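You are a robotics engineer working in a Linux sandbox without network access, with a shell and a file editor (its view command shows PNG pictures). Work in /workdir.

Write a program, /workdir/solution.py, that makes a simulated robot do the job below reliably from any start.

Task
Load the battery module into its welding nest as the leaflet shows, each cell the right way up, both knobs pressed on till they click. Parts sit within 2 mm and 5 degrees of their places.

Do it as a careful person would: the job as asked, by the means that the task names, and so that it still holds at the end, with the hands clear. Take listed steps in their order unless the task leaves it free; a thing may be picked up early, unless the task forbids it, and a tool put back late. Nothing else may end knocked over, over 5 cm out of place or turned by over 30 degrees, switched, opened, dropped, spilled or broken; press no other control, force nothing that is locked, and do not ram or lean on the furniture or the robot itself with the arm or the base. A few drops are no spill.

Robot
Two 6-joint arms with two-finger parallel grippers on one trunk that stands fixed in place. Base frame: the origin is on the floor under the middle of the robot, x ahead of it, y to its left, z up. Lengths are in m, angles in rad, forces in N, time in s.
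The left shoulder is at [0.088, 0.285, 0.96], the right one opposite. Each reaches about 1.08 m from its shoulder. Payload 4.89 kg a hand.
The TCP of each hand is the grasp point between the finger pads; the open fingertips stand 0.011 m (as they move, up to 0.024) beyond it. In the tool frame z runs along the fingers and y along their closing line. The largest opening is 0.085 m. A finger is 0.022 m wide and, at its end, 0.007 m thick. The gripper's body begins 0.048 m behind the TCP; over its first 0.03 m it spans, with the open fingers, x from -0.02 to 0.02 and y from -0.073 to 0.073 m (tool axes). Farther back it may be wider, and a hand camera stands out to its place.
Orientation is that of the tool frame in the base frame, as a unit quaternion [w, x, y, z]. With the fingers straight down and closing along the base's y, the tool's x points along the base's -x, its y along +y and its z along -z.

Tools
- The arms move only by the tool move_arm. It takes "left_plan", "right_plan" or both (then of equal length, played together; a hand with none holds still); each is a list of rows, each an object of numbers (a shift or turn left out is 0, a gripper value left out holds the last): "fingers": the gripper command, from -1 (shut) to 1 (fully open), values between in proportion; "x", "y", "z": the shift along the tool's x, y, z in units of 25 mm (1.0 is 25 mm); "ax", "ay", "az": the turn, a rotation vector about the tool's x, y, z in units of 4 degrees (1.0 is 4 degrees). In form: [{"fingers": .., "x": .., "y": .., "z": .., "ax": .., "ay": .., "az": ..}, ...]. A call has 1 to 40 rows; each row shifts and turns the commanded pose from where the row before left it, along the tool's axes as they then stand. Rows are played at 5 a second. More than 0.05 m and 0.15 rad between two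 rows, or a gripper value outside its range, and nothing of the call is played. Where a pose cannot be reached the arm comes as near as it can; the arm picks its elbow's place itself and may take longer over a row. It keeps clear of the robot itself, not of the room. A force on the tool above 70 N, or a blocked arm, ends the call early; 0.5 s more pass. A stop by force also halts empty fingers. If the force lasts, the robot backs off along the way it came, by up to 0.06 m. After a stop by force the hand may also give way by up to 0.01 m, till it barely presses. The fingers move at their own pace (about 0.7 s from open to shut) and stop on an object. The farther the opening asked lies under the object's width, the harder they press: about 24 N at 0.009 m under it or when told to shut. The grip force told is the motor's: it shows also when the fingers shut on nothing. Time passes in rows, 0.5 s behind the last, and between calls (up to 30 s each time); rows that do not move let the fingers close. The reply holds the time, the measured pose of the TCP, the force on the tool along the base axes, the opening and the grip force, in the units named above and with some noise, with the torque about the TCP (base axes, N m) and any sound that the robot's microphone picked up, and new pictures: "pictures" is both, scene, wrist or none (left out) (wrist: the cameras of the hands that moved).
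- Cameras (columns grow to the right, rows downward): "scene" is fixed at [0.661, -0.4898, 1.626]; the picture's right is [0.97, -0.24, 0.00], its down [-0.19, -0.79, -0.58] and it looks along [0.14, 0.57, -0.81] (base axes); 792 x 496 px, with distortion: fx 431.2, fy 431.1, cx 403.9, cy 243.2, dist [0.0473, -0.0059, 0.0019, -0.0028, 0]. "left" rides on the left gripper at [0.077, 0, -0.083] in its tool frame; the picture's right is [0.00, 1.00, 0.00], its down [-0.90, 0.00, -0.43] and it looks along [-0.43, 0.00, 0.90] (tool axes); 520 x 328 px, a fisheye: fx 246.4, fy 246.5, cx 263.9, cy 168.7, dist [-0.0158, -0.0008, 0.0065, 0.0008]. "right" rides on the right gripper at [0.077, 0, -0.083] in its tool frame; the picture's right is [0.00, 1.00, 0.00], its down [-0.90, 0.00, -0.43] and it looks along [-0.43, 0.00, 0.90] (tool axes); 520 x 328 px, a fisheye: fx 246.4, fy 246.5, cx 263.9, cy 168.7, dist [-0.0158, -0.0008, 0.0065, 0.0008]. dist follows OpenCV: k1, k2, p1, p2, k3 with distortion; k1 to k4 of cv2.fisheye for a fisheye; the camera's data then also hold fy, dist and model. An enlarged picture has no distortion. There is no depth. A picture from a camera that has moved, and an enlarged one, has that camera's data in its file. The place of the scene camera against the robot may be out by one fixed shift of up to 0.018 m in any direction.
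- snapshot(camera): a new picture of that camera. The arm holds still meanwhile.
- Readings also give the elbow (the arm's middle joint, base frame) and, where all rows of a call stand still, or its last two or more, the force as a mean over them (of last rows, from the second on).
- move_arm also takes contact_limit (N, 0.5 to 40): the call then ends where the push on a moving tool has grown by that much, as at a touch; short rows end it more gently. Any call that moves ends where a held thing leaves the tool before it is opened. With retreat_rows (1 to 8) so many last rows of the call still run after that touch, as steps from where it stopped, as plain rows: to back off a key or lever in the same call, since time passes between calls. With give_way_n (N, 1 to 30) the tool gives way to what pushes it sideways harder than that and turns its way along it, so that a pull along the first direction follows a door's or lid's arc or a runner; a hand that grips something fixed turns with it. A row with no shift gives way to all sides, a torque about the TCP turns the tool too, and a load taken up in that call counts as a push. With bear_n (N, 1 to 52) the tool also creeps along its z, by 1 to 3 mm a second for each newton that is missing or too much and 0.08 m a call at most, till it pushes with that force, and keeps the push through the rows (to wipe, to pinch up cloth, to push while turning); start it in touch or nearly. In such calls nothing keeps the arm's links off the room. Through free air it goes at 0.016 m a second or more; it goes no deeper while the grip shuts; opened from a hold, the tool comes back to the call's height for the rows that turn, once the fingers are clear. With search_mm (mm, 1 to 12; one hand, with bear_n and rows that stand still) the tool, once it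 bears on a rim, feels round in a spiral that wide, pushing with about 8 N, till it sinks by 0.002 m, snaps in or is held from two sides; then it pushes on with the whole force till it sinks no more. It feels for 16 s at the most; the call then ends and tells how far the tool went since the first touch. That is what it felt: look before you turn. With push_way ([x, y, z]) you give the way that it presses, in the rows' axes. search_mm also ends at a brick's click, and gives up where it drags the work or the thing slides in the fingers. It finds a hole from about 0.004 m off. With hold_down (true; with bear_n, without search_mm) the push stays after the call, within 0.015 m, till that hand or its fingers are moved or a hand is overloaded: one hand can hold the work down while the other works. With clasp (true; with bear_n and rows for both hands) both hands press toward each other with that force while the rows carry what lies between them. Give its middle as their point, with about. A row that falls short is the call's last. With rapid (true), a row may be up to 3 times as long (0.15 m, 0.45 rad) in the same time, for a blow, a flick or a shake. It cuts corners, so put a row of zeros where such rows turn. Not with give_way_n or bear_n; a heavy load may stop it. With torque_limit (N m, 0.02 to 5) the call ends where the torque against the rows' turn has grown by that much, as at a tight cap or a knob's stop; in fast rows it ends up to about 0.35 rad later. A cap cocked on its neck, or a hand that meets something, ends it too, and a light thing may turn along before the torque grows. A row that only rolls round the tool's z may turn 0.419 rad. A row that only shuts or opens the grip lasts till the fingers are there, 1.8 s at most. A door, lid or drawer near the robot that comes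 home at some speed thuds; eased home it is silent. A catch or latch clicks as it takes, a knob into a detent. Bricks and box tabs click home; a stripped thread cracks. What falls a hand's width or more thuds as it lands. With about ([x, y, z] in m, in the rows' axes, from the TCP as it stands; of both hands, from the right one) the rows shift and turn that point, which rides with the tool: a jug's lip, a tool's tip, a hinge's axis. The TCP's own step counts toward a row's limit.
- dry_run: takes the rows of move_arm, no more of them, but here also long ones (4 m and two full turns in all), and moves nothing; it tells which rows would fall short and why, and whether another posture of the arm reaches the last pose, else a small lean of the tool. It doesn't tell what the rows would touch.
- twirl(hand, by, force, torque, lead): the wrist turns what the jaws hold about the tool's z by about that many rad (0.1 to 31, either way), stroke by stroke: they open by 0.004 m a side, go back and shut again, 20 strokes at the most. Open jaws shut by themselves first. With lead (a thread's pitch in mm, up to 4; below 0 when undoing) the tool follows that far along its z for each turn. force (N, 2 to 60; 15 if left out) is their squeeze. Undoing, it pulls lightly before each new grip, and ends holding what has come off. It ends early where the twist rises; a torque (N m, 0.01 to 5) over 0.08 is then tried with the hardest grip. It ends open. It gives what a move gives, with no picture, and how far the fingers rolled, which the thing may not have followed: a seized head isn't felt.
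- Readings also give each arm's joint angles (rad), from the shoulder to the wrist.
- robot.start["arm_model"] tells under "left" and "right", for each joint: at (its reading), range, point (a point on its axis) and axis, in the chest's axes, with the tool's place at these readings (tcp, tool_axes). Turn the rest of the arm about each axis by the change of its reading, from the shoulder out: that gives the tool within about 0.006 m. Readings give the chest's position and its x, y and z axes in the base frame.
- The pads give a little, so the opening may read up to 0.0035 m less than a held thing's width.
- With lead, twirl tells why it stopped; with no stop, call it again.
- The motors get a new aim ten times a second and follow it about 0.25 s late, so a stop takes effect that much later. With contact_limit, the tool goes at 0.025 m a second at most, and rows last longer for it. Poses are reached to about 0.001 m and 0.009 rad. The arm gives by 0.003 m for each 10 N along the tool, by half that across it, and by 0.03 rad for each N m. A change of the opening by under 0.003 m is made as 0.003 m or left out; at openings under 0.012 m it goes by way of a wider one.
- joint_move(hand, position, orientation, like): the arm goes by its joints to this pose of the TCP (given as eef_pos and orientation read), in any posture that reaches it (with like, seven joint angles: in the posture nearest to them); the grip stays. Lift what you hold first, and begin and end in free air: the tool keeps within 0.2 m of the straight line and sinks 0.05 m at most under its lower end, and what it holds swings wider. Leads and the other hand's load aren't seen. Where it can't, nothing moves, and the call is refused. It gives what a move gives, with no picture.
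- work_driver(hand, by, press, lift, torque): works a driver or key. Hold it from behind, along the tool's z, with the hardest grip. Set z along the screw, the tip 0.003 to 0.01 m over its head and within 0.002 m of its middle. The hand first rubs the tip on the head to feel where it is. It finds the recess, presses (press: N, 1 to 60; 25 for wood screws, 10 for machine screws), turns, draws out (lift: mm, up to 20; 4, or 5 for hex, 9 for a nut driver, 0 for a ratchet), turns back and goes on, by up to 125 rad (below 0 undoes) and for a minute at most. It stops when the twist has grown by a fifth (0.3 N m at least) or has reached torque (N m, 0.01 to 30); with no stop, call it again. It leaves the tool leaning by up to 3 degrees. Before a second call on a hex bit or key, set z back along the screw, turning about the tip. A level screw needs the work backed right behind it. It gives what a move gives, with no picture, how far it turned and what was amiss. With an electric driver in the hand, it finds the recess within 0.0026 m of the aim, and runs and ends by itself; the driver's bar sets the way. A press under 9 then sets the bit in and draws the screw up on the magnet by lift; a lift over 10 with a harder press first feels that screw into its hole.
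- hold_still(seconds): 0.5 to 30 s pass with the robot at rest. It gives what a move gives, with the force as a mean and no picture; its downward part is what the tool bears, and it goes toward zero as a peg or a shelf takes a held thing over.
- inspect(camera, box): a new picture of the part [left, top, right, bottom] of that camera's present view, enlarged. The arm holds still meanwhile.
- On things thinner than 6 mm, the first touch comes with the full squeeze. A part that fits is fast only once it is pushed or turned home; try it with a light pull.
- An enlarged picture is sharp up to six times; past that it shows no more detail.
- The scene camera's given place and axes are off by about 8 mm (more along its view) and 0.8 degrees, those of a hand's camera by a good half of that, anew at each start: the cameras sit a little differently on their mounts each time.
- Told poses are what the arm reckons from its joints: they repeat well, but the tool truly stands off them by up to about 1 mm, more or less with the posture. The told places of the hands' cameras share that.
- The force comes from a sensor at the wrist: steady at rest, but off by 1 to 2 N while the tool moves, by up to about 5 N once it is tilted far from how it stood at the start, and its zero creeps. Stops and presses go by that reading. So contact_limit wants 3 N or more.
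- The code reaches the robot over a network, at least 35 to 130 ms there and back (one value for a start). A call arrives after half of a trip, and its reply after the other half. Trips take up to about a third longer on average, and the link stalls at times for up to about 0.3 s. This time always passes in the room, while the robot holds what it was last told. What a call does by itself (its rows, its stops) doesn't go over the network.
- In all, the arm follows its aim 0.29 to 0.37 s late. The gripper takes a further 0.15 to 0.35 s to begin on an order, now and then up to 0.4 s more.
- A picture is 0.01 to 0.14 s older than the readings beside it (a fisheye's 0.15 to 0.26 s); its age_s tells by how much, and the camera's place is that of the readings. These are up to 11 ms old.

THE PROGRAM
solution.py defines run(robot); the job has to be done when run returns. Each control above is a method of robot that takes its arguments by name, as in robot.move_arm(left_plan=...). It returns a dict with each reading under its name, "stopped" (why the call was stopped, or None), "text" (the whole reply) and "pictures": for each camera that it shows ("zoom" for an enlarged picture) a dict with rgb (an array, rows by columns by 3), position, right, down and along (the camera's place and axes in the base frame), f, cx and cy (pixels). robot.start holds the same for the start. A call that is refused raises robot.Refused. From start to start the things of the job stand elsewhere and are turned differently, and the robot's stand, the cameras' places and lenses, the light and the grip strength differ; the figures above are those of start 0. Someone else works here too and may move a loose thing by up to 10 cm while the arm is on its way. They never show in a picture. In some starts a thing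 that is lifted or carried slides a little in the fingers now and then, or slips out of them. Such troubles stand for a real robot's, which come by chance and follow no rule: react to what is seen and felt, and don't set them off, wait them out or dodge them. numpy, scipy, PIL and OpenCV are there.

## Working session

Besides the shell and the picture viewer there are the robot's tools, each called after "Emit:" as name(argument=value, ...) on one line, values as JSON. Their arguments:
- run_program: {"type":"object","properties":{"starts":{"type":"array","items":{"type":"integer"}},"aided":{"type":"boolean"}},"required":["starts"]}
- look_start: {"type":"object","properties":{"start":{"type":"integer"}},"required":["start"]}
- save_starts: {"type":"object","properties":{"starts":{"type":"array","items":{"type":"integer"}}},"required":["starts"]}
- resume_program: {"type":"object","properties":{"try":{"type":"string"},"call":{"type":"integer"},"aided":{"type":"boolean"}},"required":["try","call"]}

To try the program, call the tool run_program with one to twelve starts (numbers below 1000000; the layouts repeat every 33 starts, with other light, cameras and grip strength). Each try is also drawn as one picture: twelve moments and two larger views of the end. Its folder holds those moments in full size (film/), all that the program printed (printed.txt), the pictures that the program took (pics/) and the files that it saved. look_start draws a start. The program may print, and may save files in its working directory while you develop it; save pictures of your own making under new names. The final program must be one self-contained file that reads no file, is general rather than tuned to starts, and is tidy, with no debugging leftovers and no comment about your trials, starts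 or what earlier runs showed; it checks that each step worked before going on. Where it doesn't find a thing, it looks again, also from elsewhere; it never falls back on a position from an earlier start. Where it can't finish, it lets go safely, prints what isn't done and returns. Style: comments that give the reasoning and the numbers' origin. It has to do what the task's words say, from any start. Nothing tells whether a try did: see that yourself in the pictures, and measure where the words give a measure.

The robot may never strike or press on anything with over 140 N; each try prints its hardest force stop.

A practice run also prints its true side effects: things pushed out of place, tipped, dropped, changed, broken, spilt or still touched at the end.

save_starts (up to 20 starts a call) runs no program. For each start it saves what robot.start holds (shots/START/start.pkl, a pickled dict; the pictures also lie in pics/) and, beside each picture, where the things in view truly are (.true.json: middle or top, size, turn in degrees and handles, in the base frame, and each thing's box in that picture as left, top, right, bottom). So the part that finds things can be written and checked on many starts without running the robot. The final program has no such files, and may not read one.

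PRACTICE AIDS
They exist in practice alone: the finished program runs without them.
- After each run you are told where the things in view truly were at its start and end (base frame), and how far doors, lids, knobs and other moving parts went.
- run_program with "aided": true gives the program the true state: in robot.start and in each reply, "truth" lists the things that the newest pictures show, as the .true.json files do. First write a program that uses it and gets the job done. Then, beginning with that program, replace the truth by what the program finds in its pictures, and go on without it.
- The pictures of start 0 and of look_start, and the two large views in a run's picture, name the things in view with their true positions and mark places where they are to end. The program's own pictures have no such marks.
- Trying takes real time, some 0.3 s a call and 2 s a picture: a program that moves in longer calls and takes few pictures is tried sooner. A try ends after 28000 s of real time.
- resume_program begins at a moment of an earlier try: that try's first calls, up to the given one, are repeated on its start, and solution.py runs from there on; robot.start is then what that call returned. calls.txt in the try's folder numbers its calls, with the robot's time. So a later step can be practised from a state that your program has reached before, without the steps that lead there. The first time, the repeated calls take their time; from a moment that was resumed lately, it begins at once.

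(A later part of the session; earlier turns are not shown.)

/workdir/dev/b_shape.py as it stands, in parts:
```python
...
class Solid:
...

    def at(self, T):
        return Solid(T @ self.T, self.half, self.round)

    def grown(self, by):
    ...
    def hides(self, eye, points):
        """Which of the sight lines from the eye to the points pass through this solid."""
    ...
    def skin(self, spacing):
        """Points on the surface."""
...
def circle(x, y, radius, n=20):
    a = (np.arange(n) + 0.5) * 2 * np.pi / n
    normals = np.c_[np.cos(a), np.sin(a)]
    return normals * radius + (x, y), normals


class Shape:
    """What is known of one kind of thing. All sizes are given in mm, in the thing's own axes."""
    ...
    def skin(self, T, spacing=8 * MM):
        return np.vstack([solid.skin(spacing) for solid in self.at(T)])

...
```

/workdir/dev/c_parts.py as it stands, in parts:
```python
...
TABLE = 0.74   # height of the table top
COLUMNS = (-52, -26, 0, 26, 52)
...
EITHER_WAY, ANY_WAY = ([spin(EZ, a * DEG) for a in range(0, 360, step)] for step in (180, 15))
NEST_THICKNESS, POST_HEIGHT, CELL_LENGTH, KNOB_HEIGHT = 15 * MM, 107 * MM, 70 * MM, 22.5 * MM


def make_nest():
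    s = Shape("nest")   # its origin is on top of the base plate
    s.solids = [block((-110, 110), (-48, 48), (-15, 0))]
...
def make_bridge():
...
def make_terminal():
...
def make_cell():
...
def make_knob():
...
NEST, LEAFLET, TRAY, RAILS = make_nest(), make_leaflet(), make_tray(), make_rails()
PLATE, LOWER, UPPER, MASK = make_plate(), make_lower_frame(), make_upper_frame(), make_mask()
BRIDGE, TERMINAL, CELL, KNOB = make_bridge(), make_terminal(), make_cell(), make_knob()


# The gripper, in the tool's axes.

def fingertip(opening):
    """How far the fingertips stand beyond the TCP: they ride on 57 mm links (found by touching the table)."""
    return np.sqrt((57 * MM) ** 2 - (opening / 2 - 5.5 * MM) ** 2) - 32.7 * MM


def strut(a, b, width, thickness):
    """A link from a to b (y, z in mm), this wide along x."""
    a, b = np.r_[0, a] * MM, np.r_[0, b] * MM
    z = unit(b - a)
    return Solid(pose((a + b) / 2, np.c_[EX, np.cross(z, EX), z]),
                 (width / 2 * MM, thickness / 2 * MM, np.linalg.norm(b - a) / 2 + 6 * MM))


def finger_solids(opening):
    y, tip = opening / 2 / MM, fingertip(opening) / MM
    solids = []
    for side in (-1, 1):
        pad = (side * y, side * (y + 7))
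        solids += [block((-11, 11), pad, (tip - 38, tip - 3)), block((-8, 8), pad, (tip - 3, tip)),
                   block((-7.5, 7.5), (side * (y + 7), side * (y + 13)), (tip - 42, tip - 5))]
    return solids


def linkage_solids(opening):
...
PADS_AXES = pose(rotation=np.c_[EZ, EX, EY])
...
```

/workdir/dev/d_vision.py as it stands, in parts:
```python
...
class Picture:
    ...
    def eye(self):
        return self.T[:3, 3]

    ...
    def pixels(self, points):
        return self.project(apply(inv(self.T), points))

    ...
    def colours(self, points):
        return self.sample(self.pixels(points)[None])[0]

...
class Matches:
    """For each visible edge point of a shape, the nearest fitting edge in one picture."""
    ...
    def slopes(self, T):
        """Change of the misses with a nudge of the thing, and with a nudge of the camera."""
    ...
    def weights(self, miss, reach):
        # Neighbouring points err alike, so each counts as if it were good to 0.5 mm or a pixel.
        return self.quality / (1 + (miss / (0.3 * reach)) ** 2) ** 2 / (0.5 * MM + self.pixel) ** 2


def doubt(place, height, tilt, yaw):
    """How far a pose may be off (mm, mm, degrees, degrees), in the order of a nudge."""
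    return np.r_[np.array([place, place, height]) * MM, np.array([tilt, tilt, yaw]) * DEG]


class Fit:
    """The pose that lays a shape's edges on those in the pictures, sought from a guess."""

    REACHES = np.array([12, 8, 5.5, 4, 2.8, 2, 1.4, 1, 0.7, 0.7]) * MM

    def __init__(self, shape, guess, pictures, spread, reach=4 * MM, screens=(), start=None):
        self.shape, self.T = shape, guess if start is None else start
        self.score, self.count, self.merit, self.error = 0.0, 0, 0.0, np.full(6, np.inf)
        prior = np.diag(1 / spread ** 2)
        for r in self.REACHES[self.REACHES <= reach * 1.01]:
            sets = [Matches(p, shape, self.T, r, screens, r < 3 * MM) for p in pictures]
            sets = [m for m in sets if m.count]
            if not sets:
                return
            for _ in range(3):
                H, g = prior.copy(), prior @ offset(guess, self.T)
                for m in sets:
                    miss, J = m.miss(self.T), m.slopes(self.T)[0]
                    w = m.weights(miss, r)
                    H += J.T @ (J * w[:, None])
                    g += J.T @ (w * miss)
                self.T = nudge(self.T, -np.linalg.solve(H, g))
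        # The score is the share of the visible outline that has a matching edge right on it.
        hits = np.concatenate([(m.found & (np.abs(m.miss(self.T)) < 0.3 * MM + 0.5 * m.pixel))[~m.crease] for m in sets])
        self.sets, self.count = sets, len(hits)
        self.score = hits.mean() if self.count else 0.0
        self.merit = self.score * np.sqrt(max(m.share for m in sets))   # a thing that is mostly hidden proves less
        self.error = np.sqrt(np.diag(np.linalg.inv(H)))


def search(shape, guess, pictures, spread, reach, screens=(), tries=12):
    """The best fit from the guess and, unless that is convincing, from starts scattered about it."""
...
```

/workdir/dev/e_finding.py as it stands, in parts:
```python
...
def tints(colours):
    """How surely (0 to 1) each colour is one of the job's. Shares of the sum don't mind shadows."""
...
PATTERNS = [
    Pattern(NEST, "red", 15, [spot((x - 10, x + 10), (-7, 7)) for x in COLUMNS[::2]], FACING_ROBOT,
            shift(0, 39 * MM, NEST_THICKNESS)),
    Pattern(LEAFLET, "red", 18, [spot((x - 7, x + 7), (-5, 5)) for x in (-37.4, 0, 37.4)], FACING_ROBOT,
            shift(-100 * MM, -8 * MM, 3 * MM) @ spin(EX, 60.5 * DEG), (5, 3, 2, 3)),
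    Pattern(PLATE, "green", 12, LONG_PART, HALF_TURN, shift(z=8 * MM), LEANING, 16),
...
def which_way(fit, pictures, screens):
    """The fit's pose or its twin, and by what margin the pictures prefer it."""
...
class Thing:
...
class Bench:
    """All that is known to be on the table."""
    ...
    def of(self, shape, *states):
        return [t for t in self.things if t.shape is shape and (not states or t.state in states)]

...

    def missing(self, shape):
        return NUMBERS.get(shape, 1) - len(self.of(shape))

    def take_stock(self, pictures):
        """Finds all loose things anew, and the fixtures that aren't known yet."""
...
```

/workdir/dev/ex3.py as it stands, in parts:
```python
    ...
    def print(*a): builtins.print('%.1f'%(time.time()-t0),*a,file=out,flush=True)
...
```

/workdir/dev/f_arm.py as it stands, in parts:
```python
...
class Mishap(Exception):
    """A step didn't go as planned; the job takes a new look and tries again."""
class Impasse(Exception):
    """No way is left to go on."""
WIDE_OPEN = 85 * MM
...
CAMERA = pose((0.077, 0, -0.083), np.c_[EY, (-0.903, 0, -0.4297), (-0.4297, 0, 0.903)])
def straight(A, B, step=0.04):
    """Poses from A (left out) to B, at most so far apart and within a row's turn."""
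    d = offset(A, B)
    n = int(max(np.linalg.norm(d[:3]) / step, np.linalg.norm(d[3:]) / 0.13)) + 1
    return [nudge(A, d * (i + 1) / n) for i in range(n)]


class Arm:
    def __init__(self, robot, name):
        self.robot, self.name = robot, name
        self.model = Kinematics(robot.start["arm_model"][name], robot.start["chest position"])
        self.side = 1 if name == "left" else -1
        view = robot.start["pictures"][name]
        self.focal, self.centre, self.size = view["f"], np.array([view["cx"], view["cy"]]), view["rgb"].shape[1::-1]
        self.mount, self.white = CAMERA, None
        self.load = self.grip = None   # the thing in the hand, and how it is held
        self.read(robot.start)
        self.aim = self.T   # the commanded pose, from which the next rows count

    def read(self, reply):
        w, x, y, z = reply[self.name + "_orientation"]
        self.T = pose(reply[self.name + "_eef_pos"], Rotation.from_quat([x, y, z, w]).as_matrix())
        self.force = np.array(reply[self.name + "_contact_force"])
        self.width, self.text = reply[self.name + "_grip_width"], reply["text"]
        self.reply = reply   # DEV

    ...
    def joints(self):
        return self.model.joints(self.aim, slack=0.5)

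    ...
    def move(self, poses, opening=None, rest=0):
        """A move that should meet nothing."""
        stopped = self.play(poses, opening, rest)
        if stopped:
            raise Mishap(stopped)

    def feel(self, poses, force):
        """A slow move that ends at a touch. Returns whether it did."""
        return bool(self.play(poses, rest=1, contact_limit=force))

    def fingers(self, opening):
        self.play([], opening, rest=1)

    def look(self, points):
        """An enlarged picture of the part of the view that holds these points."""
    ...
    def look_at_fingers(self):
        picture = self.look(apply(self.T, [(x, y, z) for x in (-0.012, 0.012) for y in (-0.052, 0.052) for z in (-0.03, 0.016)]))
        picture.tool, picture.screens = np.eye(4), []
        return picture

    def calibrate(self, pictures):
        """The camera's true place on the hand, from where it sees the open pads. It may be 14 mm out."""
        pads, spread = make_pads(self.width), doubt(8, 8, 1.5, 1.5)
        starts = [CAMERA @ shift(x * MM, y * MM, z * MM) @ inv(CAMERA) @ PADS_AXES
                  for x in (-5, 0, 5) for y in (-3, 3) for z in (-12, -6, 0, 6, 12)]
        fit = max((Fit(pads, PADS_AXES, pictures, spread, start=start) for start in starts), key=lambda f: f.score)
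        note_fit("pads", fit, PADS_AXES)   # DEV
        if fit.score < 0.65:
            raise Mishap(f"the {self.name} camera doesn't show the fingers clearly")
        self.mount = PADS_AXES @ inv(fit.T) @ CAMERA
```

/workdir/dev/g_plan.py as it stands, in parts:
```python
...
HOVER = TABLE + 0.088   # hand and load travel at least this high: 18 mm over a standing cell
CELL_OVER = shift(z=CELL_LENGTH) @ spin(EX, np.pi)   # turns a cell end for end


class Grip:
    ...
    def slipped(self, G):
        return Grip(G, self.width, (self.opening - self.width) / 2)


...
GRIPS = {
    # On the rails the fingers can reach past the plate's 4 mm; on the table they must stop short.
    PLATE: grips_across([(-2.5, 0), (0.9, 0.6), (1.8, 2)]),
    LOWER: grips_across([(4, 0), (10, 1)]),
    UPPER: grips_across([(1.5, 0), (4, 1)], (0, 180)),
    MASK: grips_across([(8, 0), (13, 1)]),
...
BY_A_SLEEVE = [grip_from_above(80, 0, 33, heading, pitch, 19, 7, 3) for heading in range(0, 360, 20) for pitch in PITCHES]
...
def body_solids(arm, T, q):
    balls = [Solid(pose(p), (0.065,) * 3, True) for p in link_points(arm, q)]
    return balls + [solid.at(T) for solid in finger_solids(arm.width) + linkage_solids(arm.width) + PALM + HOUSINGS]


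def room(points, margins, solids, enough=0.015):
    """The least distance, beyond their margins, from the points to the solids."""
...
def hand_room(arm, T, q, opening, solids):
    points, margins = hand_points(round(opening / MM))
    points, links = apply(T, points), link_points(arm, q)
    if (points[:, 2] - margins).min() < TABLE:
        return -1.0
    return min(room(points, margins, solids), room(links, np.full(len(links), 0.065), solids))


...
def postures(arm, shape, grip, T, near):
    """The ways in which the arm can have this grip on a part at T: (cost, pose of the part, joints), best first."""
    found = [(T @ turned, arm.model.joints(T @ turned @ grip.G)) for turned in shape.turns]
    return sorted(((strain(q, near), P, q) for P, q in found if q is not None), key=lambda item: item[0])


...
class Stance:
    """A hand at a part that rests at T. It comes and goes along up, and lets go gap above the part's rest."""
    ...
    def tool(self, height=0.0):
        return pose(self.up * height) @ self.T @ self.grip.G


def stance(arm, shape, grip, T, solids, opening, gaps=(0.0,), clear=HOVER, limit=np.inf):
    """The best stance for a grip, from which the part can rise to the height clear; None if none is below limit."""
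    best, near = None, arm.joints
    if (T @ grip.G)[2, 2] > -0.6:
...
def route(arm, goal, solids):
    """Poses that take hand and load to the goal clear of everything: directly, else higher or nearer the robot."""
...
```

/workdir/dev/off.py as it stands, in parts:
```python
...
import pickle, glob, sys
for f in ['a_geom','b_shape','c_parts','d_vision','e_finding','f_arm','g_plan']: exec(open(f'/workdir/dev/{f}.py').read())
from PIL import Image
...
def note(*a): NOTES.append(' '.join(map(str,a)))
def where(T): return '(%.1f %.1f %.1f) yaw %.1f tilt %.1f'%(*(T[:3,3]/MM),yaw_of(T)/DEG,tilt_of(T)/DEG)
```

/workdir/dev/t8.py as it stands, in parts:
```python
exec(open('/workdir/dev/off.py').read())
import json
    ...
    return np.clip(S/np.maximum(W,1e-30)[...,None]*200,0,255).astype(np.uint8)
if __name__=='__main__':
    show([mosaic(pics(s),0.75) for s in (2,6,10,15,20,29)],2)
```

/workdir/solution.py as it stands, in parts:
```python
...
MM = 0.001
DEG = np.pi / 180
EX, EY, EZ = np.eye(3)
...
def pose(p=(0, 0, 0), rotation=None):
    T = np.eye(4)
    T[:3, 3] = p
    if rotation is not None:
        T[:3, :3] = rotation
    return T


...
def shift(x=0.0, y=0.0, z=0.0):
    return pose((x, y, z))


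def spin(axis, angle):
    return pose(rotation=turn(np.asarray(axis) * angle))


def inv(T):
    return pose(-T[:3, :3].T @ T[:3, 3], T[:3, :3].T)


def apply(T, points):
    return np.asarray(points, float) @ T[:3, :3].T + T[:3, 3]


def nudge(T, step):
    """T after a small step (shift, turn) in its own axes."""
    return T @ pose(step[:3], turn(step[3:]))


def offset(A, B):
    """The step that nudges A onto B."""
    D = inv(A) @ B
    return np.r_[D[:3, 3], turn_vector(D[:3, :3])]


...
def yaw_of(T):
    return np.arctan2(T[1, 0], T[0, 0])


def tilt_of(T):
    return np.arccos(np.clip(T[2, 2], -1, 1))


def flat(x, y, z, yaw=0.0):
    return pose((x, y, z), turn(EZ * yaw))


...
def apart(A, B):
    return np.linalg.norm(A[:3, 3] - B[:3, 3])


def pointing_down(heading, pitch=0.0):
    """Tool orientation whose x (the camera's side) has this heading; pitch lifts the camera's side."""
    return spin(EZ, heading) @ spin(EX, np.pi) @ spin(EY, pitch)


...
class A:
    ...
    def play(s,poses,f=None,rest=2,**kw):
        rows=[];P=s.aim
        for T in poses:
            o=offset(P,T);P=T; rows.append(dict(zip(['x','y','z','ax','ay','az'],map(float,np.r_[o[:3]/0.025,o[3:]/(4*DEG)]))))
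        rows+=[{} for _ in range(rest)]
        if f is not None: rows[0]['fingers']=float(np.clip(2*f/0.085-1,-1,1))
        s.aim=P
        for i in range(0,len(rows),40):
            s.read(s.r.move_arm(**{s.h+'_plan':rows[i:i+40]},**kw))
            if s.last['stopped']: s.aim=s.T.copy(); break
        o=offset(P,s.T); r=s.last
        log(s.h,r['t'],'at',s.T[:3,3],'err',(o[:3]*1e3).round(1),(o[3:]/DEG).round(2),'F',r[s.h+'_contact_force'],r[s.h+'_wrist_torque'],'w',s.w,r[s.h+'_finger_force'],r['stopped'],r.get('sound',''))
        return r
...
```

```bash
cd /workdir; python3 - <<'E'
import re
def sub(f,a,b,n=1):
    s=open(f).read(); assert a in s,(f,a); open(f,'w').write(s.replace(a,b,n))
# mount adjustment
open('dev/d_vision.py','a').write('''

def adjust_mount(mount, sightings):
    """The camera's mount that best explains several sightings (shape, pose, spread, pictures) together."""
    poses = [T for _, T, _, _ in sightings]
    for reach in np.repeat(Fit.REACHES[4:], 2):
        H = np.diag(1 / np.concatenate([doubt(10, 10, 2, 2)] + [spread for _, _, spread, _ in sightings]) ** 2)
        g = H @ np.concatenate([np.zeros(6)] + [offset(s[1], T) for s, T in zip(sightings, poses)])
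        for i, ((shape, _, _, pictures), T) in enumerate(zip(sightings, poses)):
            for picture in pictures:
                picture.mount = mount
                m = Matches(picture, shape, T, reach)
                if m.count:
                    miss, J = m.miss(T), np.zeros((m.count, len(g)))
                    J[:, 6 * i + 6:6 * i + 12], J[:, :6] = m.slopes(T)
                    w = m.weights(miss, reach)
                    H += J.T @ (J * w[:, None])
                    g += J.T @ (w * miss)
        steps = -np.linalg.solve(H, g).reshape(-1, 6)
        mount, poses = nudge(mount, steps[0]), [nudge(T, step) for T, step in zip(poses, steps[1:])]
    return mount, poses
''')
sub('dev/b_shape.py','''    def at(self, T):
        return [solid.at(T) for solid in self.solids]
''','''    def include(self, other, height):
        """Takes in another shape that sits this much higher."""
        edges = other.edges.copy()
        edges[:, 2] += height
        self.edges = np.vstack([self.edges, edges])
        self.solids += other.at(shift(z=height))
        self.rods += [(middle, radius, z + height, colour) for middle, radius, z, colour in other.rods]

    def at(self, T):
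        return [solid.at(T) for solid in self.solids]
''')
sub('dev/c_parts.py','''BRIDGE, TERMINAL, CELL, KNOB = make_bridge(), make_terminal(), make_cell(), make_knob()
''','''BRIDGE, TERMINAL, CELL, KNOB = make_bridge(), make_terminal(), make_cell(), make_knob()
LONG_PARTS = (PLATE, LOWER, UPPER, MASK)


class Place:
    """Where a part belongs, in the nest's axes. It meets its guide (post, pocket, bay) entry above its seat."""

    def __init__(self, name, shape, x, y, z, entry, gaps=(0,), turned=np.eye(4)):
        self.name, self.shape, self.T = name, shape, shift(x * MM, y * MM, z * MM) @ turned
        self.entry = entry * MM
        self.gaps = np.array(gaps) * MM   # where the fingers have no room, it is let go that high in its guide
        self.thing = None   # the thing that sits there


def places(plus):
    """The leaflet's steps in order; plus tells which columns the nest marks with +."""
    cells = [Place(f"cell {i + 1} of the {row} row", CELL, x, y, 4, 20, (0, 14), np.eye(4) if plus[i] else CELL_OVER)
             for row, y in (("back", 13), ("front", -13)) for i, x in enumerate(COLUMNS)]
    return [Place("insulating plate", PLATE, 0, 0, 0, 107, (0, 2, 3.5)),
            Place("lower cell frame", LOWER, 0, 0, 4, 103), *cells,
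            Place("upper cell frame", UPPER, 0, 0, 62, 45),
            Place("terminal bus bar", TERMINAL, 52, 0, 74, 4),
            Place("left bridge bus bar", BRIDGE, -39, 0, 74, 4),
            Place("middle bridge bus bar", BRIDGE, 13, 0, 74, 4),
            Place("welding mask", MASK, 0, 0, 75.4, 16.6),
            Place("left knob", KNOB, -80, 0, 95.4, 11.6),
            Place("right knob", KNOB, 80, 0, 95.4, 11.6)]
''')
sub('dev/c_parts.py','''22.5 * MM


def make_nest''','''22.5 * MM
CELL_OVER = shift(z=CELL_LENGTH) @ spin(EX, np.pi)   # turns a cell end for end


def make_nest''')
sub('dev/g_plan.py','''CELL_OVER = shift(z=CELL_LENGTH) @ spin(EX, np.pi)   # turns a cell end for end
''','')
sub('dev/g_plan.py','''        return pose(self.up * height) @ self.T @ self.grip.G
''','''        return pose(self.up * height) @ self.T @ self.grip.G

    def height(self):
        """How far above the part's rest the hand stands now."""
        return (self.arm.T - self.tool())[:3, 3] @ self.up
''')
open('dev/g_plan.py','a').write('''

def viewpoint(target, distance, heading, pitch):
    """The tool's pose from which its camera sees the target 13 degrees above the middle, clear of the fingers."""
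    T = pointing_down(heading, pitch)
    camera = T @ CAMERA @ spin(EX, 13 * DEG)
    return pose(target - distance * camera[:3, 2] - camera[:3, 3]) @ T


def viewpoints(arm, target, distance, headings, pitches, solids):
    """Those of the viewpoints that the arm can take."""
    for heading, pitch in itertools.product(headings, pitches):
        T = viewpoint(target, distance, heading, pitch * DEG)
        q = arm.model.joints(T)
        if q is not None and hand_room(arm, T, q, WIDE_OPEN, solids) > 0.014:
            yield T


def around(target, radius):
    return np.asarray(target) + radius * np.vstack([np.eye(3)[:2], -np.eye(3)[:2]])


def meeting(giver, taker, shape, held, wanted, solids):
    """Stances for handing a part over in the air, low over the table; the taker comes along its fingers."""
    options = []
    for azimuth, elevation, y in itertools.product(range(-60, 61, 20), range(-30, 31, 15), (0, 0.1, -0.1)):
        # The part's axis lies roughly across the robot, with the giver's end toward the giver.
        end = np.sign(-held.G[2, 2]) * giver.side
        T = pose((0.7, y, 0.94)) @ spin(EZ, azimuth * DEG) @ spin(EX, (elevation - 90 * end) * DEG) @ inv(pose(shape.middle(np.eye(4))))
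        ways = [postures(arm, shape, grip, T, arm.model.joints(arm.home))[:3] for arm, grip in ((giver, held), (taker, wanted))]
        options += [(a[0] + b[0], a, b) for a, b in itertools.product(*ways)]
    for cost, (_, A, qa), (_, B, qb) in sorted(options, key=lambda option: option[0]):
        give, take = (Stance(arm, grip, P, cost, 0.0, -(P @ grip.G)[:3, 2], 0.045)
                      for arm, grip, P in ((giver, held, A), (taker, wanted, B)))
        if all(s.arm.model.joints(s.tool(s.rise)) is not None and hand_room(s.arm, s.tool(), q, 0.04, solids + more) > 0.012
               for s, q, more in ((give, qa, []), (take, qb, body_solids(giver, give.tool(), qa)))):
            return give, take
    return None
''')
sub('dev/f_arm.py','''        self.mount, self.white = CAMERA, None
''','''        self.home = shift(0.52, 0.45 * self.side, 1.08) @ pointing_down(np.pi)   # out of the other arm's way
        self.mount, self.white = CAMERA, None
        self.nest = None   # the nest's pose as this arm last saw it; the arms differ by a millimetre or two
''')
sub('dev/f_arm.py','''        if fit.score < 0.65:
            raise Mishap(f"the {self.name} camera doesn't show the fingers clearly")
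        self.mount = PADS_AXES @ inv(fit.T) @ CAMERA
''','''        if fit.score < 0.65:
            raise Mishap(f"the {self.name} camera doesn't show the fingers clearly")
        self.mount = PADS_AXES @ inv(fit.T) @ CAMERA
        return pads, PADS_AXES, doubt(0.1, 0.1, 0.1, 0.1), pictures
''')
sub('dev/e_finding.py','''    def missing(self, shape):''','''    def stack(self):
        """The nest with the long parts that are in it, as one shape."""
        stack = Shape("stack")
        for t in self.of(NEST) + [t for t in self.things if t.state == "placed" and t.shape in LONG_PARTS]:
            stack.include(t.shape, (inv(self.nest) @ t.T)[2, 3])
        return stack

    def missing(self, shape):''')
E
cat > dev/h_hands.py <<'E'


# ----------------------------------------------------------------------------------------------
# The single actions: looking round, picking up, putting down, handing over.
# ----------------------------------------------------------------------------------------------

TOUCH = 4   # N; the wrist's reading is off by up to 2 N while it moves
# Where the hands look first: x, y (to the hand's own side) and the pitch. The views overlap by a third.
SURVEY = ((0.73, 0.44, 10), (1.0, 0.44, -12), (1.0, 0.147, -12), (0.73, 0.147, 10))


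def heights(start, end, slow=()):
    """Steps of 5 mm down from start to end, but of 1 mm within 4 mm of the heights where a touch is likely."""
    steps = [start]
    while steps[-1] > end + 1e-6:
        near = any(-4 * MM < steps[-1] - h < 8 * MM for h in slow)
        steps.append(max(steps[-1] - (1 if near else 5) * MM, end))
    return steps[1:]


class Hands:
    def __init__(self, robot):
        self.arms = [Arm(robot, "right"), Arm(robot, "left")]
        self.bench = Bench()

    def other(self, arm):
        return self.arms[arm is self.arms[0]]

    def body(self, arm):
        load = arm.load.shape.at(arm.T @ inv(arm.grip.G)) if arm.load else []
        return body_solids(arm, arm.T, arm.joints) + load

    def travel(self, arm, goal, opening=None, alone=True):
        other = self.other(arm)
        if alone and apart(other.aim, other.home) > 0.01:
            self.travel(other, other.home, alone=False)
        poses = route(arm, goal, self.bench.solids() + self.body(other))
        if poses is None:
            raise Mishap(f"the {arm.name} arm finds no free way")
        arm.move(poses, opening, rest=1)

    # Looking.

    def look_round(self, aside=0.0):
        pictures = []
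        for arm in self.arms:
            for x, y, pitch in SURVEY:
                target = np.array([x - abs(aside) / 2, arm.side * y + aside, TABLE])
                self.travel(arm, viewpoint(target, 0.43, np.pi + 3 * aside, pitch * DEG), None if arm.load else WIDE_OPEN)
                pictures.append(arm.look(around(target, 0.2)))
                pictures[-1].screens += self.body(arm)[-2:] if arm.load else []
            if arm.white is None:
                arm.white = np.median([p.white for p in pictures[-len(SURVEY):]], axis=0)
        return pictures

    def survey(self):
        """Finds all things; while one is missing it looks again, from elsewhere."""
        pictures = []
        for aside in (0, 0.09, -0.09):
            pictures += self.look_round(aside)
            self.bench.take_stock(pictures)
            if not any(self.bench.missing(pattern.shape) for pattern in PATTERNS):
                return

    def measure_fingers(self, arm):
        """A first measure of the camera's place, with the pale table behind the black pads."""
        pictures = []
        for x, y in ((0.76, 0.25), (0.72, 0.45)):
            self.travel(arm, shift(x, arm.side * y, 1.05) @ pointing_down(np.pi, -10 * DEG), WIDE_OPEN)
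            pictures.append(arm.look_at_fingers())
        return arm.calibrate(pictures)

    def measure_nest(self, arm, pads):
        """Views of the level nest from three sides fix both its pose and the camera's aim. Returns the pictures."""
        bench, pictures = self.bench, []
        for distance, heading in ((0.26, 180 + 50 * arm.side), (0.32, 180), (0.26, 180 - 60 * arm.side)):
            headings = (heading - arm.side * np.arange(0, 90, 15)) * DEG
            for T in itertools.islice(viewpoints(arm, apply(bench.nest, 0.03 * EZ), distance, headings, (0, -10, -20), bench.solids()), 1):
                self.travel(arm, T)
                pictures.append(arm.look(NEST.skin(bench.nest, 1)))
                pictures[-1].screens += bench.solids(*bench.of(NEST))
        level = flat(*bench.nest[:2, 3], TABLE + NEST_THICKNESS, yaw_of(bench.nest))
        fit = Fit(NEST, level, pictures, doubt(4, 1, 0.05, 2), 5.5 * MM)
        note_fit("nest", fit, level)   # DEV
        if fit.score < 0.4:
            raise Mishap("the nest doesn't show clearly")
        before = arm.mount   # DEV
        arm.mount, (_, arm.nest) = adjust_mount(arm.mount, [pads, (NEST, fit.T, doubt(4, 0.7, 0.05, 2), pictures)])
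        note("mount", arm.name, step_text(offset(CAMERA, arm.mount)), "change", step_text(offset(before, arm.mount)), "nest", where(arm.nest))   # DEV
        note_fit("nest", Fit(NEST, arm.nest, pictures, doubt(.01, .01, .01, .01), 0.7 * MM), fit.T)   # DEV
        return pictures

    def sight_stack(self, arm, picture, screens=()):
        """Renews where this arm sees the nest; in another posture it is off by another millimetre."""
        bench = self.bench
        others = [s for t in bench.things if t.state != "held" and t.shape is not NEST
                  and not (t.state == "placed" and t.shape in LONG_PARTS) for s in t.solids]
        fit = Fit(bench.stack(), bench.nest, [picture], doubt(1.5, 0.7, 0.05, 0.4), 2 * MM, others + list(screens), arm.nest)
        note_fit("stack", fit, bench.nest)   # DEV
        if fit.score > 0.4 and fit.count > 40:
            arm.nest = fit.T

    def sight(self, arm, thing):
        """A close look at a loose thing and its neighbours. Raises Mishap if it is no longer there."""
        picture = arm.look(np.vstack([thing.shape.skin(thing.T, 1), around(thing.shape.middle(thing.T), 0.05)]))
        near = [t for t in self.bench.things if t.state == "loose" and t is not thing and apart(t.T, thing.T) < 0.14]
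        for t in [thing] + near:
            spread = doubt(4, 3, 3, 3) if t.shape in LONG_PARTS else doubt(4, 0.7, 0.4, 4)
            fit = search(t.shape, t.T, [picture], spread, 5.5 * MM, self.bench.solids(t), 12 if t is thing else 0)
            if t is thing: note_fit("sight", fit, t.T)   # DEV
            if fit.score > 0.55 and fit.merit > (0.3 if t is thing else 0.5):
                t.T = fit.T
            elif t is thing:
                raise Mishap(f"the {thing.shape.name} is no longer where it was")

    def sight_from_the_side(self, thing):
        """Settles which way round a thing lies, by a slanting view across it."""
        middle, solids = thing.shape.middle(thing.T), self.bench.solids(thing)
        headings = yaw_of(thing.T) + np.array([0, 180, 30, -30, 150, 210]) * DEG
        for arm in sorted(self.arms, key=lambda a: -a.side * middle[1]):
            for T in viewpoints(arm, middle, 0.25, headings, (-25,), solids):
                if not any(solid.hides((T @ arm.mount)[:3, 3], middle[None])[0] for solid in solids):
                    self.travel(arm, T, WIDE_OPEN)
                    picture = arm.look(thing.shape.skin(thing.T, 1))
                    fit = search(thing.shape, thing.T, [picture], doubt(4, 0.7, 0.4, 4), 5.5 * MM, solids)
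                    note_fit("side", fit, thing.T)   # DEV
                    if fit.score < 0.45:
                        raise Mishap(f"the {thing.shape.name} is no longer where it was")
                    thing.T, thing.certainty = which_way(fit, [picture], solids)
                    note("certainty", thing.certainty)   # DEV
                    if thing.certainty > SURE:
                        return

    def sight_load(self, arm, screens=()):
        """Measures how the load sits in the fingers. The pads fix it along their closing line and leave it free about it."""
        shape, guess = arm.load.shape, arm.T @ inv(arm.grip.G)
        picture = arm.look(np.vstack([shape.skin(guess, 1), around(shape.middle(guess), 0.055)]))
        closing = arm.grip.G[:3, 1] ** 2
        spread = np.r_[(3 - 2.5 * closing) * MM, (0.5 + 4 * closing) * DEG]
        fit = search(shape, guess, [picture], spread, 4 * MM, screens, 20)
        note_fit("load", fit, guess)   # DEV
        if fit.score < 0.4:
            raise Mishap(f"the {shape.name} doesn't show in the fingers")
        arm.grip = arm.grip.slipped(inv(fit.T) @ arm.T)
        return picture

    # Handling.

    def grasp(self, stance, thing):
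        """From the hover over a thing: down, and shut."""
        arm, grip = stance.arm, stance.grip
        arm.feel(straight(arm.aim, stance.tool(stance.height()), 5 * MM)
                 + [stance.tool(h) for h in heights(stance.height(), 0, [-3 * MM])], TOUCH)
        if stance.height() > 2.5 * MM:
            arm.move(straight(arm.aim, stance.tool(stance.rise)))
            raise Mishap(f"the fingers met something on the way to the {thing.shape.name}")
        arm.fingers(0)
        # The pads give by up to 3.5 mm.
        if not -4.5 * MM < arm.width - grip.width < 1.5 * MM:
            arm.fingers(grip.opening)
            arm.move(straight(arm.aim, stance.tool(stance.rise), 0.015))
            raise Mishap(f"the fingers didn't close on the {thing.shape.name}")
        arm.load, arm.grip, thing.state = thing, grip, "held"

    def lift(self, stance):
        stance.arm.move(straight(stance.arm.aim, stance.tool(stance.rise), 0.012))

    def let_go(self, stance, state):
        arm, thing = stance.arm, stance.arm.load
        arm.fingers(arm.grip.release)
        thing.T, thing.state, arm.load = stance.T, state, None
        arm.move(straight(arm.aim, pose(stance.up * (stance.rise - stance.height())) @ arm.aim, 0.02), rest=1)

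    def hand_over(self, give, take):
        giver, taker, thing = give.arm, take.arm, give.arm.load
        self.travel(giver, give.tool())
        self.travel(taker, take.tool(take.rise), take.grip.opening + 6 * MM, alone=False)
        picture = taker.look(thing.shape.skin(take.T, 1))
        fit = search(thing.shape, take.T, [picture], doubt(3, 3, 3, 3), 5.5 * MM, self.body(giver)[:-len(thing.shape.solids)], 20)
        note_fit("offer", fit, take.T)   # DEV
        if fit.score < 0.45:
            raise Mishap(f"the {thing.shape.name} doesn't show in the {giver.name} hand")
        take.T = fit.T
        self.grasp(take, thing)
        giver.fingers(giver.grip.opening + 6 * MM)
        giver.load = None
        giver.move(straight(giver.aim, give.tool(give.rise), 0.02))
E
cat > dev/i_job.py <<'E'


# ----------------------------------------------------------------------------------------------
# The job: choosing the way for each part, and building it in.
# ----------------------------------------------------------------------------------------------

# Where a part stops on a rim, it is tried again this far aside (mm, in the nest's axes).
NUDGES = [(0, 0), (0, 0), (1, 0), (-1, 0), (0, 1), (0, -1), (1.5, 1.5), (-1.5, -1.5), (1.5, -1.5), (-1.5, 1.5)]


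class Job(Hands):
    def prepare(self):
        pads = [self.measure_fingers(arm) for arm in self.arms]
        self.survey()
        if not self.bench.of(NEST):
            raise Impasse("the nest wasn't found")
        for arm, seen in zip(self.arms[::-1], pads[::-1]):
            pictures = self.measure_nest(arm, seen)
            self.bench.of(NEST)[0].T = arm.nest
        marks = [apply(arm.nest, np.array([(x + side, -39, 0) for side in (-8, 8)]) * MM) for x in COLUMNS]
        redness = [max(tints(p.colours(mark))["red"].min() for p in pictures) for mark in marks]
        note("marks", np.round(redness, 2))   # DEV
        self.places = places(np.array(redness) > 0.5)

    # Choosing.

    def pick_stance(self, arm, grip, thing, limit=np.inf):
        return stance(arm, thing.shape, grip, thing.T, self.bench.solids(thing), grip.opening, limit=limit)

    def put_stance(self, arm, grip, place, limit=np.inf):
        nest = self.bench.nest
        return stance(arm, place.shape, grip, nest @ place.T, self.bench.solids(), grip.release, place.gaps,
                      nest[2, 3] + POST_HEIGHT + 0.016, limit)

    def cheapest(self, arm, grips, *steps, limit=np.inf):
        """The grip that is cheapest over all the steps, which give stances: (cost, stances), or None."""
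        best = None
        for grip in sorted(grips, key=lambda g: g.cost):
            cost, stances = grip.cost, []
            for step in steps:
                found = step(arm, grip, limit - cost) if cost < limit else None
                if not found:
                    break
                cost, stances = cost + found.cost, stances + [found]
            else:
                best, limit = (cost, stances), cost
        return best

    def way(self, thing, place, limit=np.inf):
        """How a thing gets to its place: (cost, stances), by one hand or, to turn it over, by both. Or None."""
        grips, ways = GRIPS[place.shape], []
        pick = lambda arm, grip, limit: self.pick_stance(arm, grip, thing, limit)
        put = lambda arm, grip, limit: self.put_stance(arm, grip, place, limit)
        for arm in self.arms:
            if thing.T[2, 2] * place.T[2, 2] > 0.5:
                ways.append(self.cheapest(arm, grips, pick, put, limit=limit))
            else:
                first = self.cheapest(arm, grips, pick, limit=limit)
                second = first and self.cheapest(self.other(arm), grips, put, limit=limit - first[0])
                ways.append(second and (first[0] + second[0], first[1] + second[1]))
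            limit = min(limit, ways[-1][0]) if ways[-1] else limit
        return min(filter(None, ways), key=lambda way: way[0], default=None)

    def choose(self, place):
        """The thing to take for a place, and its stances; None for these if no thing can go there as it lies."""
        things = self.bench.of(place.shape, "loose")
        if not things:
            raise Mishap(f"no {place.shape.name} was found")
        # Cells that change hands are taken from the far left, which leaves the middle ones for either hand.
        bias = lambda t: 6 * (max(t.T[1, 3] for t in things) - t.T[1, 3]) if place.T[2, 2] < 0 else 0
        best, limit = (things[0], None), np.inf
        for thing in sorted(things, key=bias):
            way = self.way(thing, place, limit - bias(thing))
            if way:
                best, limit = (thing, way[1]), way[0] + bias(thing)
        return best

    def spots(self, thing):
        """Poses on the bare table with 3 cm of room for a thing, the handiest first."""
        bench, nest = self.bench, self.bench.nest
        solids, rest = bench.solids(thing), CELL_OVER if thing.T[2, 2] < 0 and thing.shape is CELL else np.eye(4)
        grid = itertools.product(np.arange(bench.front + 0.04, 0.96, 0.03), nest[1, 3] + np.arange(-0.48, 0.49, 0.03),
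                                 (0, 45, -45, 90) if thing.shape in LONG_PARTS else (0,))
        for x, y, yaw in sorted(grid, key=lambda s: np.hypot(s[0] - 0.74, 0.5 * (s[1] - nest[1, 3])) + abs(s[2]) / 900):
            T = flat(x, y, TABLE, yaw_of(nest) + yaw * DEG) @ rest
            points = thing.shape.skin(T, 0.02)
            if points[:, 0].min() > bench.front + 0.015 and room(points, np.zeros(len(points)), solids, 0.03) >= 0.03:
                yield T

    def detour(self, thing, place):
        """Stances that take a thing to a spot from which it can go to its place."""
        grips = GRIPS[thing.shape] + BY_A_SLEEVE * (thing.shape is LOWER)
        pick = lambda arm, grip, limit: self.pick_stance(arm, grip, thing, limit)
        arms = [arm for arm in self.arms if self.cheapest(arm, grips, pick)]
        for T in itertools.islice(self.spots(thing), 0, 120 * bool(arms), 3):
            put = lambda arm, grip, limit: stance(arm, thing.shape, grip, T, self.bench.solids(thing), grip.release, limit=limit)
            ways = [way for way in (self.cheapest(arm, grips, put, pick) for arm in arms) if way]
            if ways and self.way(Thing(thing.shape, T, "loose"), place):
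                return min(ways, key=lambda way: way[0])[1][::-1]
        return None

    # Doing.

    def fetch(self, thing, pick):
        """Takes up a thing. Returns False if the close look shows that another grip is needed."""
        arm = pick.arm
        note("fetch", thing.shape.name, where(thing.T), arm.name, grip_text(pick))   # DEV
        for _ in range(3):
            self.travel(arm, pick.tool(pick.rise), pick.grip.opening)
            self.sight(arm, thing)
            pick = self.pick_stance(arm, pick.grip, thing)
            if not pick:
                return False
            step = offset(arm.aim, pick.tool(pick.rise))
            if np.linalg.norm(step[:3]) < 8 * MM and np.linalg.norm(step[3:]) < 8 * DEG:
                self.grasp(pick, thing)
                self.lift(pick)
                return True
        return False

    def set_down(self, put):
        arm = put.arm
        self.travel(arm, put.tool(put.rise))
        self.sight_load(arm)
        put.grip = arm.grip
        arm.feel([put.tool(h) for h in heights(put.rise, -0.01, [0])], TOUCH)
        self.let_go(put, "loose")

    def line_up(self, arm, place):
        """The stance for the place, from how the load and the nest show right now."""
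        picture = self.sight_load(arm, self.bench.solids())
        if place.shape not in LONG_PARTS:   # a long part hides the nest, which is therefore sighted beforehand
            self.sight_stack(arm, picture, self.body(arm)[-len(place.shape.solids):])
        put = self.put_stance(arm, arm.grip, place)
        if not put:
            raise Mishap(f"the {place.shape.name} has slid too far in the fingers")
        put.T = arm.nest @ inv(self.bench.nest) @ put.T
        return put

    def insert(self, arm, place):
        put = self.put_stance(arm, arm.grip, place)
        if not put:
            raise Mishap(f"the {place.shape.name} has slid too far in the fingers")
        note("put", place.name, arm.name, grip_text(put))   # DEV
        self.travel(arm, put.tool(put.rise))
        put = self.line_up(arm, place)
        above = place.entry + 5 * MM
        for attempt, nudged in enumerate(NUDGES):
            if attempt or put.rise > above + 0.02:
                if arm.feel(straight(arm.aim, put.tool(above + 4 * MM), 5 * MM), TOUCH) and not attempt:
                    raise Mishap(f"the {place.shape.name} met something over its place")
                put = self.line_up(arm, place)
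            put.T = pose(arm.nest[:3, :2] @ nudged * MM) @ put.T
            arm.feel(straight(arm.aim, put.tool(above), 3 * MM), TOUCH)
            # Friction leaves the joints up to 0.7 mm short of their aim; the way down makes up for that.
            trim = inv(arm.T) @ arm.aim
            end = put.gap if put.gap else -3 * MM
            arm.feel([put.tool(h) @ trim for h in [above] + heights(above, end, [place.entry - 2 * MM, 0])], 8)
            note("height %.1f gap %.1f" % (put.height() / MM, put.gap / MM), "off", step_text(offset(put.tool(put.height()), arm.T)))   # DEV
            if place.shape is KNOB:
                arm.feel([put.tool(h) @ trim for h in np.arange(put.height(), -0.012, -0.7 * MM)], 35)
                note("knob height %.1f" % (put.height() / MM))   # DEV
            if put.height() < put.gap + 2 * MM:
                break
        else:
            raise Mishap(f"the {place.shape.name} doesn't go in")
        thing = arm.load
        self.let_go(put, "placed")
        thing.T, place.thing = self.bench.nest @ inv(arm.nest) @ put.T, thing
        picture = arm.look(np.vstack([thing.shape.skin(put.T, 1), around(put.T[:3, 3], 0.05)]))
        fit = search(thing.shape, put.T, [picture], doubt(1, 5, 1.5, 1.5), 4 * MM, self.bench.solids(thing))
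        note_fit("seated", fit, put.T)   # DEV

    def build_in(self, place):
        thing, stances = self.choose(place)
        if thing.certainty < SURE:
            self.sight_from_the_side(thing)
            thing, stances = self.choose(place)
        if not stances:
            stances = self.detour(thing, place)
            if not stances:
                raise Impasse(f"no way was found to bring the {place.shape.name} to its place")
            if self.fetch(thing, stances[0]):
                self.set_down(stances[1])
            return
        pick, put = stances
        if place.shape in LONG_PARTS:
            self.travel(put.arm, put.tool(put.rise), WIDE_OPEN)
            self.sight_stack(put.arm, put.arm.look(NEST.skin(self.bench.nest, 1)))
        if pick.arm is not put.arm:
            exchange = meeting(pick.arm, put.arm, place.shape, pick.grip, put.grip, self.bench.solids())
            if not exchange:
                raise Impasse("the hands find no place to meet")
        if self.fetch(thing, pick):
            if pick.arm is not put.arm:
                self.hand_over(*exchange)
            self.insert(put.arm, place)

    def recover(self):
        if any(arm.load for arm in self.arms):
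            raise Impasse("holding")
        self.survey()

    def work(self):
        for place in self.places:
            for _ in range(6):
                if place.thing:
                    break
                checkpoint(self)   # DEV
                try:
                    self.build_in(place)
                except Mishap as mishap:
                    print(f"{place.name}: {mishap}")
                    note("MISHAP", place.name, mishap)   # DEV
                    self.recover()
            else:
                raise Impasse("too many tries")


def run(robot):
    robot = watch(robot)   # DEV
    job = Job(robot)
    try:
        if not restore(job):   # DEV
            job.prepare()   # DEV
        job.work()
    except Impasse as impasse:
        print(impasse)
        note("IMPASSE", impasse)   # DEV
        return
    for arm in job.arms:
        job.travel(arm, arm.home, alone=False)
E
sed -i 's/^NUMBERS = \(.*\)$/NUMBERS = \1\nSURE = 0.12   # the least margin for which way round a thing lies; clear views give 0.2 and more/' dev/e_finding.py
cat > dev/z_dev.py <<'E'


# ---- development only ----
import pickle, time, base64, os
RESUME = None
STOP_AT = None
_T0 = time.time()
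_S = dict(calls=0, t=0.0, pics=0, log=None, start=None)


def note(*a):
    if _S['log'] is None:
        _S['log'] = open('log.txt', 'w')
    print('%4d c%d t%.0f' % (time.time() - _T0, _S['calls'], _S['t']), *a, file=_S['log'], flush=True)


def where(T):
    return '(%.1f %.1f %.1f) yaw %.1f tilt %.1f' % (*(T[:3, 3] / MM), yaw_of(T) / DEG, tilt_of(T) / DEG)


def step_text(s):
    return '[%.1f %.1f %.1f | %.2f %.2f %.2f]' % (*(s[:3] / MM), *(s[3:] / DEG))


def grip_text(s):
    T = s.tool()
    return 'G(%.0f %.0f %.0f) pitch %.0f heading %.0f open %.0f gap %.1f cost %.2f+%.2f' % (
        *(s.grip.G[:3, 3] / MM), np.arcsin(np.clip(T[2, 0], -1, 1)) / DEG, yaw_of(T) / DEG, s.grip.opening / MM, s.gap / MM, s.grip.cost, s.cost)


class _Watch:
    def __init__(self, robot):
        self._robot, self.start, self.Refused = robot, robot.start, robot.Refused
        if RESUME:
            saved = pickle.loads(base64.b64decode(RESUME))
            self.start = {**robot.start, **saved['start']}
            _S['calls'] = saved['calls']
        _S['start'] = {k: self.start[k] for k in ('arm_model', 'chest position')}
        _S['start']['pictures'] = {h: {k: (np.zeros(v.shape[:2] + (0,)) if k == 'rgb' else v) for k, v in self.start['pictures'][h].items()} for h in ('left', 'right')}

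    def __getattr__(self, name):
        def call(**kw):
            reply = getattr(self._robot, name)(**kw)
            _S['calls'] += 1
            _S['t'] = reply.get('t', _S['t'])
            return reply
        return call


def watch(robot):
    return _Watch(robot)


def note_move(arm, rows, limits):
    r, h = arm.reply, arm.name
    known = ('t:', 'left_', 'right_', 'chest')
    extra = ' / '.join(l for l in r['text'].splitlines() if l.strip() and not l.startswith(known))
    note('  ', h[0], '%dr' % rows, limits or '', '(%.1f %.1f %.1f)' % tuple(arm.T[:3, 3] / MM), 'err', step_text(offset(arm.aim, arm.T)),
         'F', r[h + '_contact_force'], 'M', r[h + '_wrist_torque'], 'w %.1f' % (arm.width / MM), r[h + '_finger_force'], extra[:400], 'STOP' if r['stopped'] else '')


def note_picture(arm, picture, reply):
    d = reply['pictures']['zoom']
    picture.number = _S['calls']
    os.makedirs('meta', exist_ok=True)
    pickle.dump(dict(f=d['f'], cx=d['cx'], cy=d['cy'], tool=picture.tool, mount=picture.mount, white=picture.white, width=arm.width, hand=arm.name,
                     jpg=cv2.imencode('.jpg', np.asarray(d['rgb']), [cv2.IMWRITE_JPEG_QUALITY, 97])[1].tobytes()), open('meta/%04d.pkl' % picture.number, 'wb'))


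def note_fit(label, fit, guess):
    sets = getattr(fit, 'sets', [])
    note('fit', label, fit.shape.name, 'score %.2f merit %.2f n %d' % (fit.score, fit.merit, fit.count), 'moved', step_text(offset(guess, fit.T)),
         'err', step_text(np.minimum(fit.error, 1)), where(fit.T), 'pics', [m.picture.number for m in sets])
    os.makedirs('fits', exist_ok=True)
    for m in sets:
        p = m.picture
        im = np.clip(np.maximum(p.image, 0) ** 0.7 * 200, 0, 255).astype(np.uint8)
        ok = m.found & (np.abs(m.miss(fit.T)) < 0.3 * MM + 0.5 * m.pixel)
        for a, o in zip(p.pixels(apply(fit.T, m.point)), ok):
            cv2.circle(im, tuple(int(round(v * 16)) for v in a), 18, (0, 255, 0) if o else (255, 0, 255), -1, cv2.LINE_AA, 4)
        cv2.putText(im, '%d %s %.2f' % (p.number, label, fit.score), (4, 16), 0, 0.55, (255, 255, 0), 2)
        cv2.imwrite('fits/%04d_%s.jpg' % (p.number, label), im[..., ::-1])
    pickle.dump(dict(shape=fit.shape.name, T=fit.T, guess=guess, pics=[m.picture.number for m in sets]), open('meta/%04d_%s.fit' % (_S['calls'], label), 'wb'))


_SHAPES = {s.name: s for s in (NEST, LEAFLET, TRAY, RAILS, PLATE, LOWER, UPPER, MASK, BRIDGE, TERMINAL, CELL, KNOB)}


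def checkpoint(job):
    b = job.bench
    state = dict(calls=_S['calls'], start=_S['start'], front=b.front, things=[(t.shape.name, t.T, t.state, t.certainty) for t in b.things],
                 arms=[dict(mount=a.mount, white=a.white, nest=a.nest, aim=a.aim) for a in job.arms],
                 plus=[p.T[2, 2] > 0 for p in job.places[2:7]], placed=[b.things.index(p.thing) if p.thing else None for p in job.places])
    os.makedirs('meta', exist_ok=True)
    pickle.dump(state, open('meta/%04d.state' % _S['calls'], 'wb'))
    todo = [i for i, p in enumerate(job.places) if not p.thing]
    note('=== checkpoint', job.places[todo[0]].name if todo else 'end')
    if STOP_AT is not None and todo and todo[0] >= STOP_AT:
        raise Impasse('dev stop')


def restore(job, state=None):
    if not RESUME and not state:
        return False
    state = state or pickle.loads(base64.b64decode(RESUME))
    job.bench.front = state['front']
    job.bench.things = []
    for name, T, s, c in state['things']:
        job.bench.things.append(Thing(_SHAPES[name], T, s))
        job.bench.things[-1].certainty = c
    for a, d in zip(job.arms, state['arms']):
        a.__dict__.update(d)
    job.places = places(state['plus'])
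    for p, i in zip(job.places, state['placed']):
        p.thing = None if i is None else job.bench.things[i]
    return True
E
cat > dev/build.py <<'E'
import sys, base64, re
names='a_geom b_shape c_parts d_vision e_finding f_arm g_plan h_hands i_job'.split()
args=dict(a.split('=') if '=' in a else (a,1) for a in sys.argv[1:])
s=''.join(open(f'/workdir/dev/{n}.py').read() for n in names)
if 'final' in args:
    s=s.replace('''        if not restore(job):   # DEV
            job.prepare()   # DEV
''','''        job.prepare()
''')
    s=''.join(l for l in s.splitlines(True) if not l.rstrip().endswith('# DEV'))
else:
    z=open('/workdir/dev/z_dev.py').read()
    if 'resume' in args: z=z.replace('RESUME = None','RESUME = %r'%base64.b64encode(open(args['resume'],'rb').read()).decode())
    if 'stop' in args: z=z.replace('STOP_AT = None','STOP_AT = '+args['stop'])
    s+=z
compile(s,'solution.py','exec')
open(args.get('out','/workdir/solution.py'),'w').write(s)
print(len(s.splitlines()),'lines')
E
cat > dev/fake.py <<'E'
# offline: a Job on saved things, with a robot that only integrates rows
import sys, os, pickle, time
os.makedirs('/tmp/off',exist_ok=True); os.chdir('/tmp/off')
for f in 'a_geom b_shape c_parts d_vision e_finding f_arm g_plan h_hands i_job z_dev'.split(): exec(compile(open(f'/workdir/dev/{f}.py').read(),f,'exec'))
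np.set_printoptions(precision=2,suppress=True,linewidth=160)
class Fake:
    Refused=RuntimeError
    def __init__(s,n=2): s.start=pickle.load(open(f'/workdir/shots/{n}/start.pkl','rb'))
def job_for(n):
    j=Job(Fake(n)); j.bench.front=0.586
    j.bench.things=[Thing(_SHAPES[a],T,s) for a,T,s in pickle.load(open(f'/workdir/dev/things{n}.pkl','rb'))]
    j.places=places([1,0,1,0,1])
    for a in j.arms: a.aim=a.T=a.home; a.nest=j.bench.nest
    return j
def job_from(path):
    j=Job(Fake()); restore(j,pickle.load(open(path,'rb')))
    for a in j.arms: a.T=a.aim
    return j
def dry(j):
    for p in j.places:
        if p.thing: continue
        t=time.time()
        try: thing,st=j.choose(p)
        except Mishap as m: print(p.name,m); continue
        if not st:
            st=j.detour(thing,p); print(p.name,'DETOUR',st and [s.arm.name[0]+' '+grip_text(s) for s in st],st and where(st[1].T),'%.1fs'%(time.time()-t))
            if st: thing.T=st[1].T; thing,st=j.choose(p)
        if st:
            print(p.name[:14].ljust(14),' || '.join(s.arm.name[0]+' '+grip_text(s)[(0 if i==0 or st[0].arm is not st[1].arm else grip_text(s).index('head')):] for i,s in enumerate(st)),'%.1fs'%(time.time()-t))
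            if st[0].arm is not st[1].arm:
                t=time.time(); e=meeting(st[0].arm,st[1].arm,p.shape,st[0].grip,st[1].grip,j.bench.solids()); print('     meet',e and (e[0].T[:3,3],e[0].T[:3,2],e[0].arm.model.joints(e[0].tool()),e[1].arm.model.joints(e[1].tool())),'%.1fs'%(time.time()-t))
        else: print(p.name,'NO WAY')
        thing.T=j.bench.nest@p.T; thing.state='placed'; p.thing=thing
if __name__=='__main__' and sys.argv[0].endswith('fake.py'):
    for n in sys.argv[1:]: print('==',n); dry(job_for(int(n)) if n.isdigit() else job_from('/workdir/'+n))
E
export OPENBLAS_NUM_THREADS=1; python3 dev/build.py; python3 dev/fake.py 2 20
```

```text
1888 lines
== 2
insulating pla r G(8 0 22) pitch 11 heading -90 open 68 gap 0.0 cost 0.84+0.42 || r heading 90 open 68 gap 2.0 cost 0.84+2.02 2.4sTraceback (most recent call last):
  File "/workdir/dev/fake.py", line 35, in <module>
    for n in sys.argv[1:]: print('==',n); dry(job_for(int(n)) if n.isdigit() else job_from('/workdir/'+n))
                                          ~~~^^^^^^^^^^^^^^^^^^^^^^^^^^^^^^^^^^^^^^^^^^^^^^^^^^^^^^^^^^^^^
  File "/workdir/dev/fake.py", line 23, in dry
    try: thing,st=j.choose(p)
                  ~~~~~~~~^^^
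  File "i_job", line 73, in choose
  File "i_job", line 56, in way
  File "i_job", line 41, in cheapest
  File "i_job", line 52, in <lambda>
  File "i_job", line 28, in pick_stance
    if st:
    
  File "g_plan", line 151, in stance
AttributeError: 'float' object has no attribute 'clip'
```

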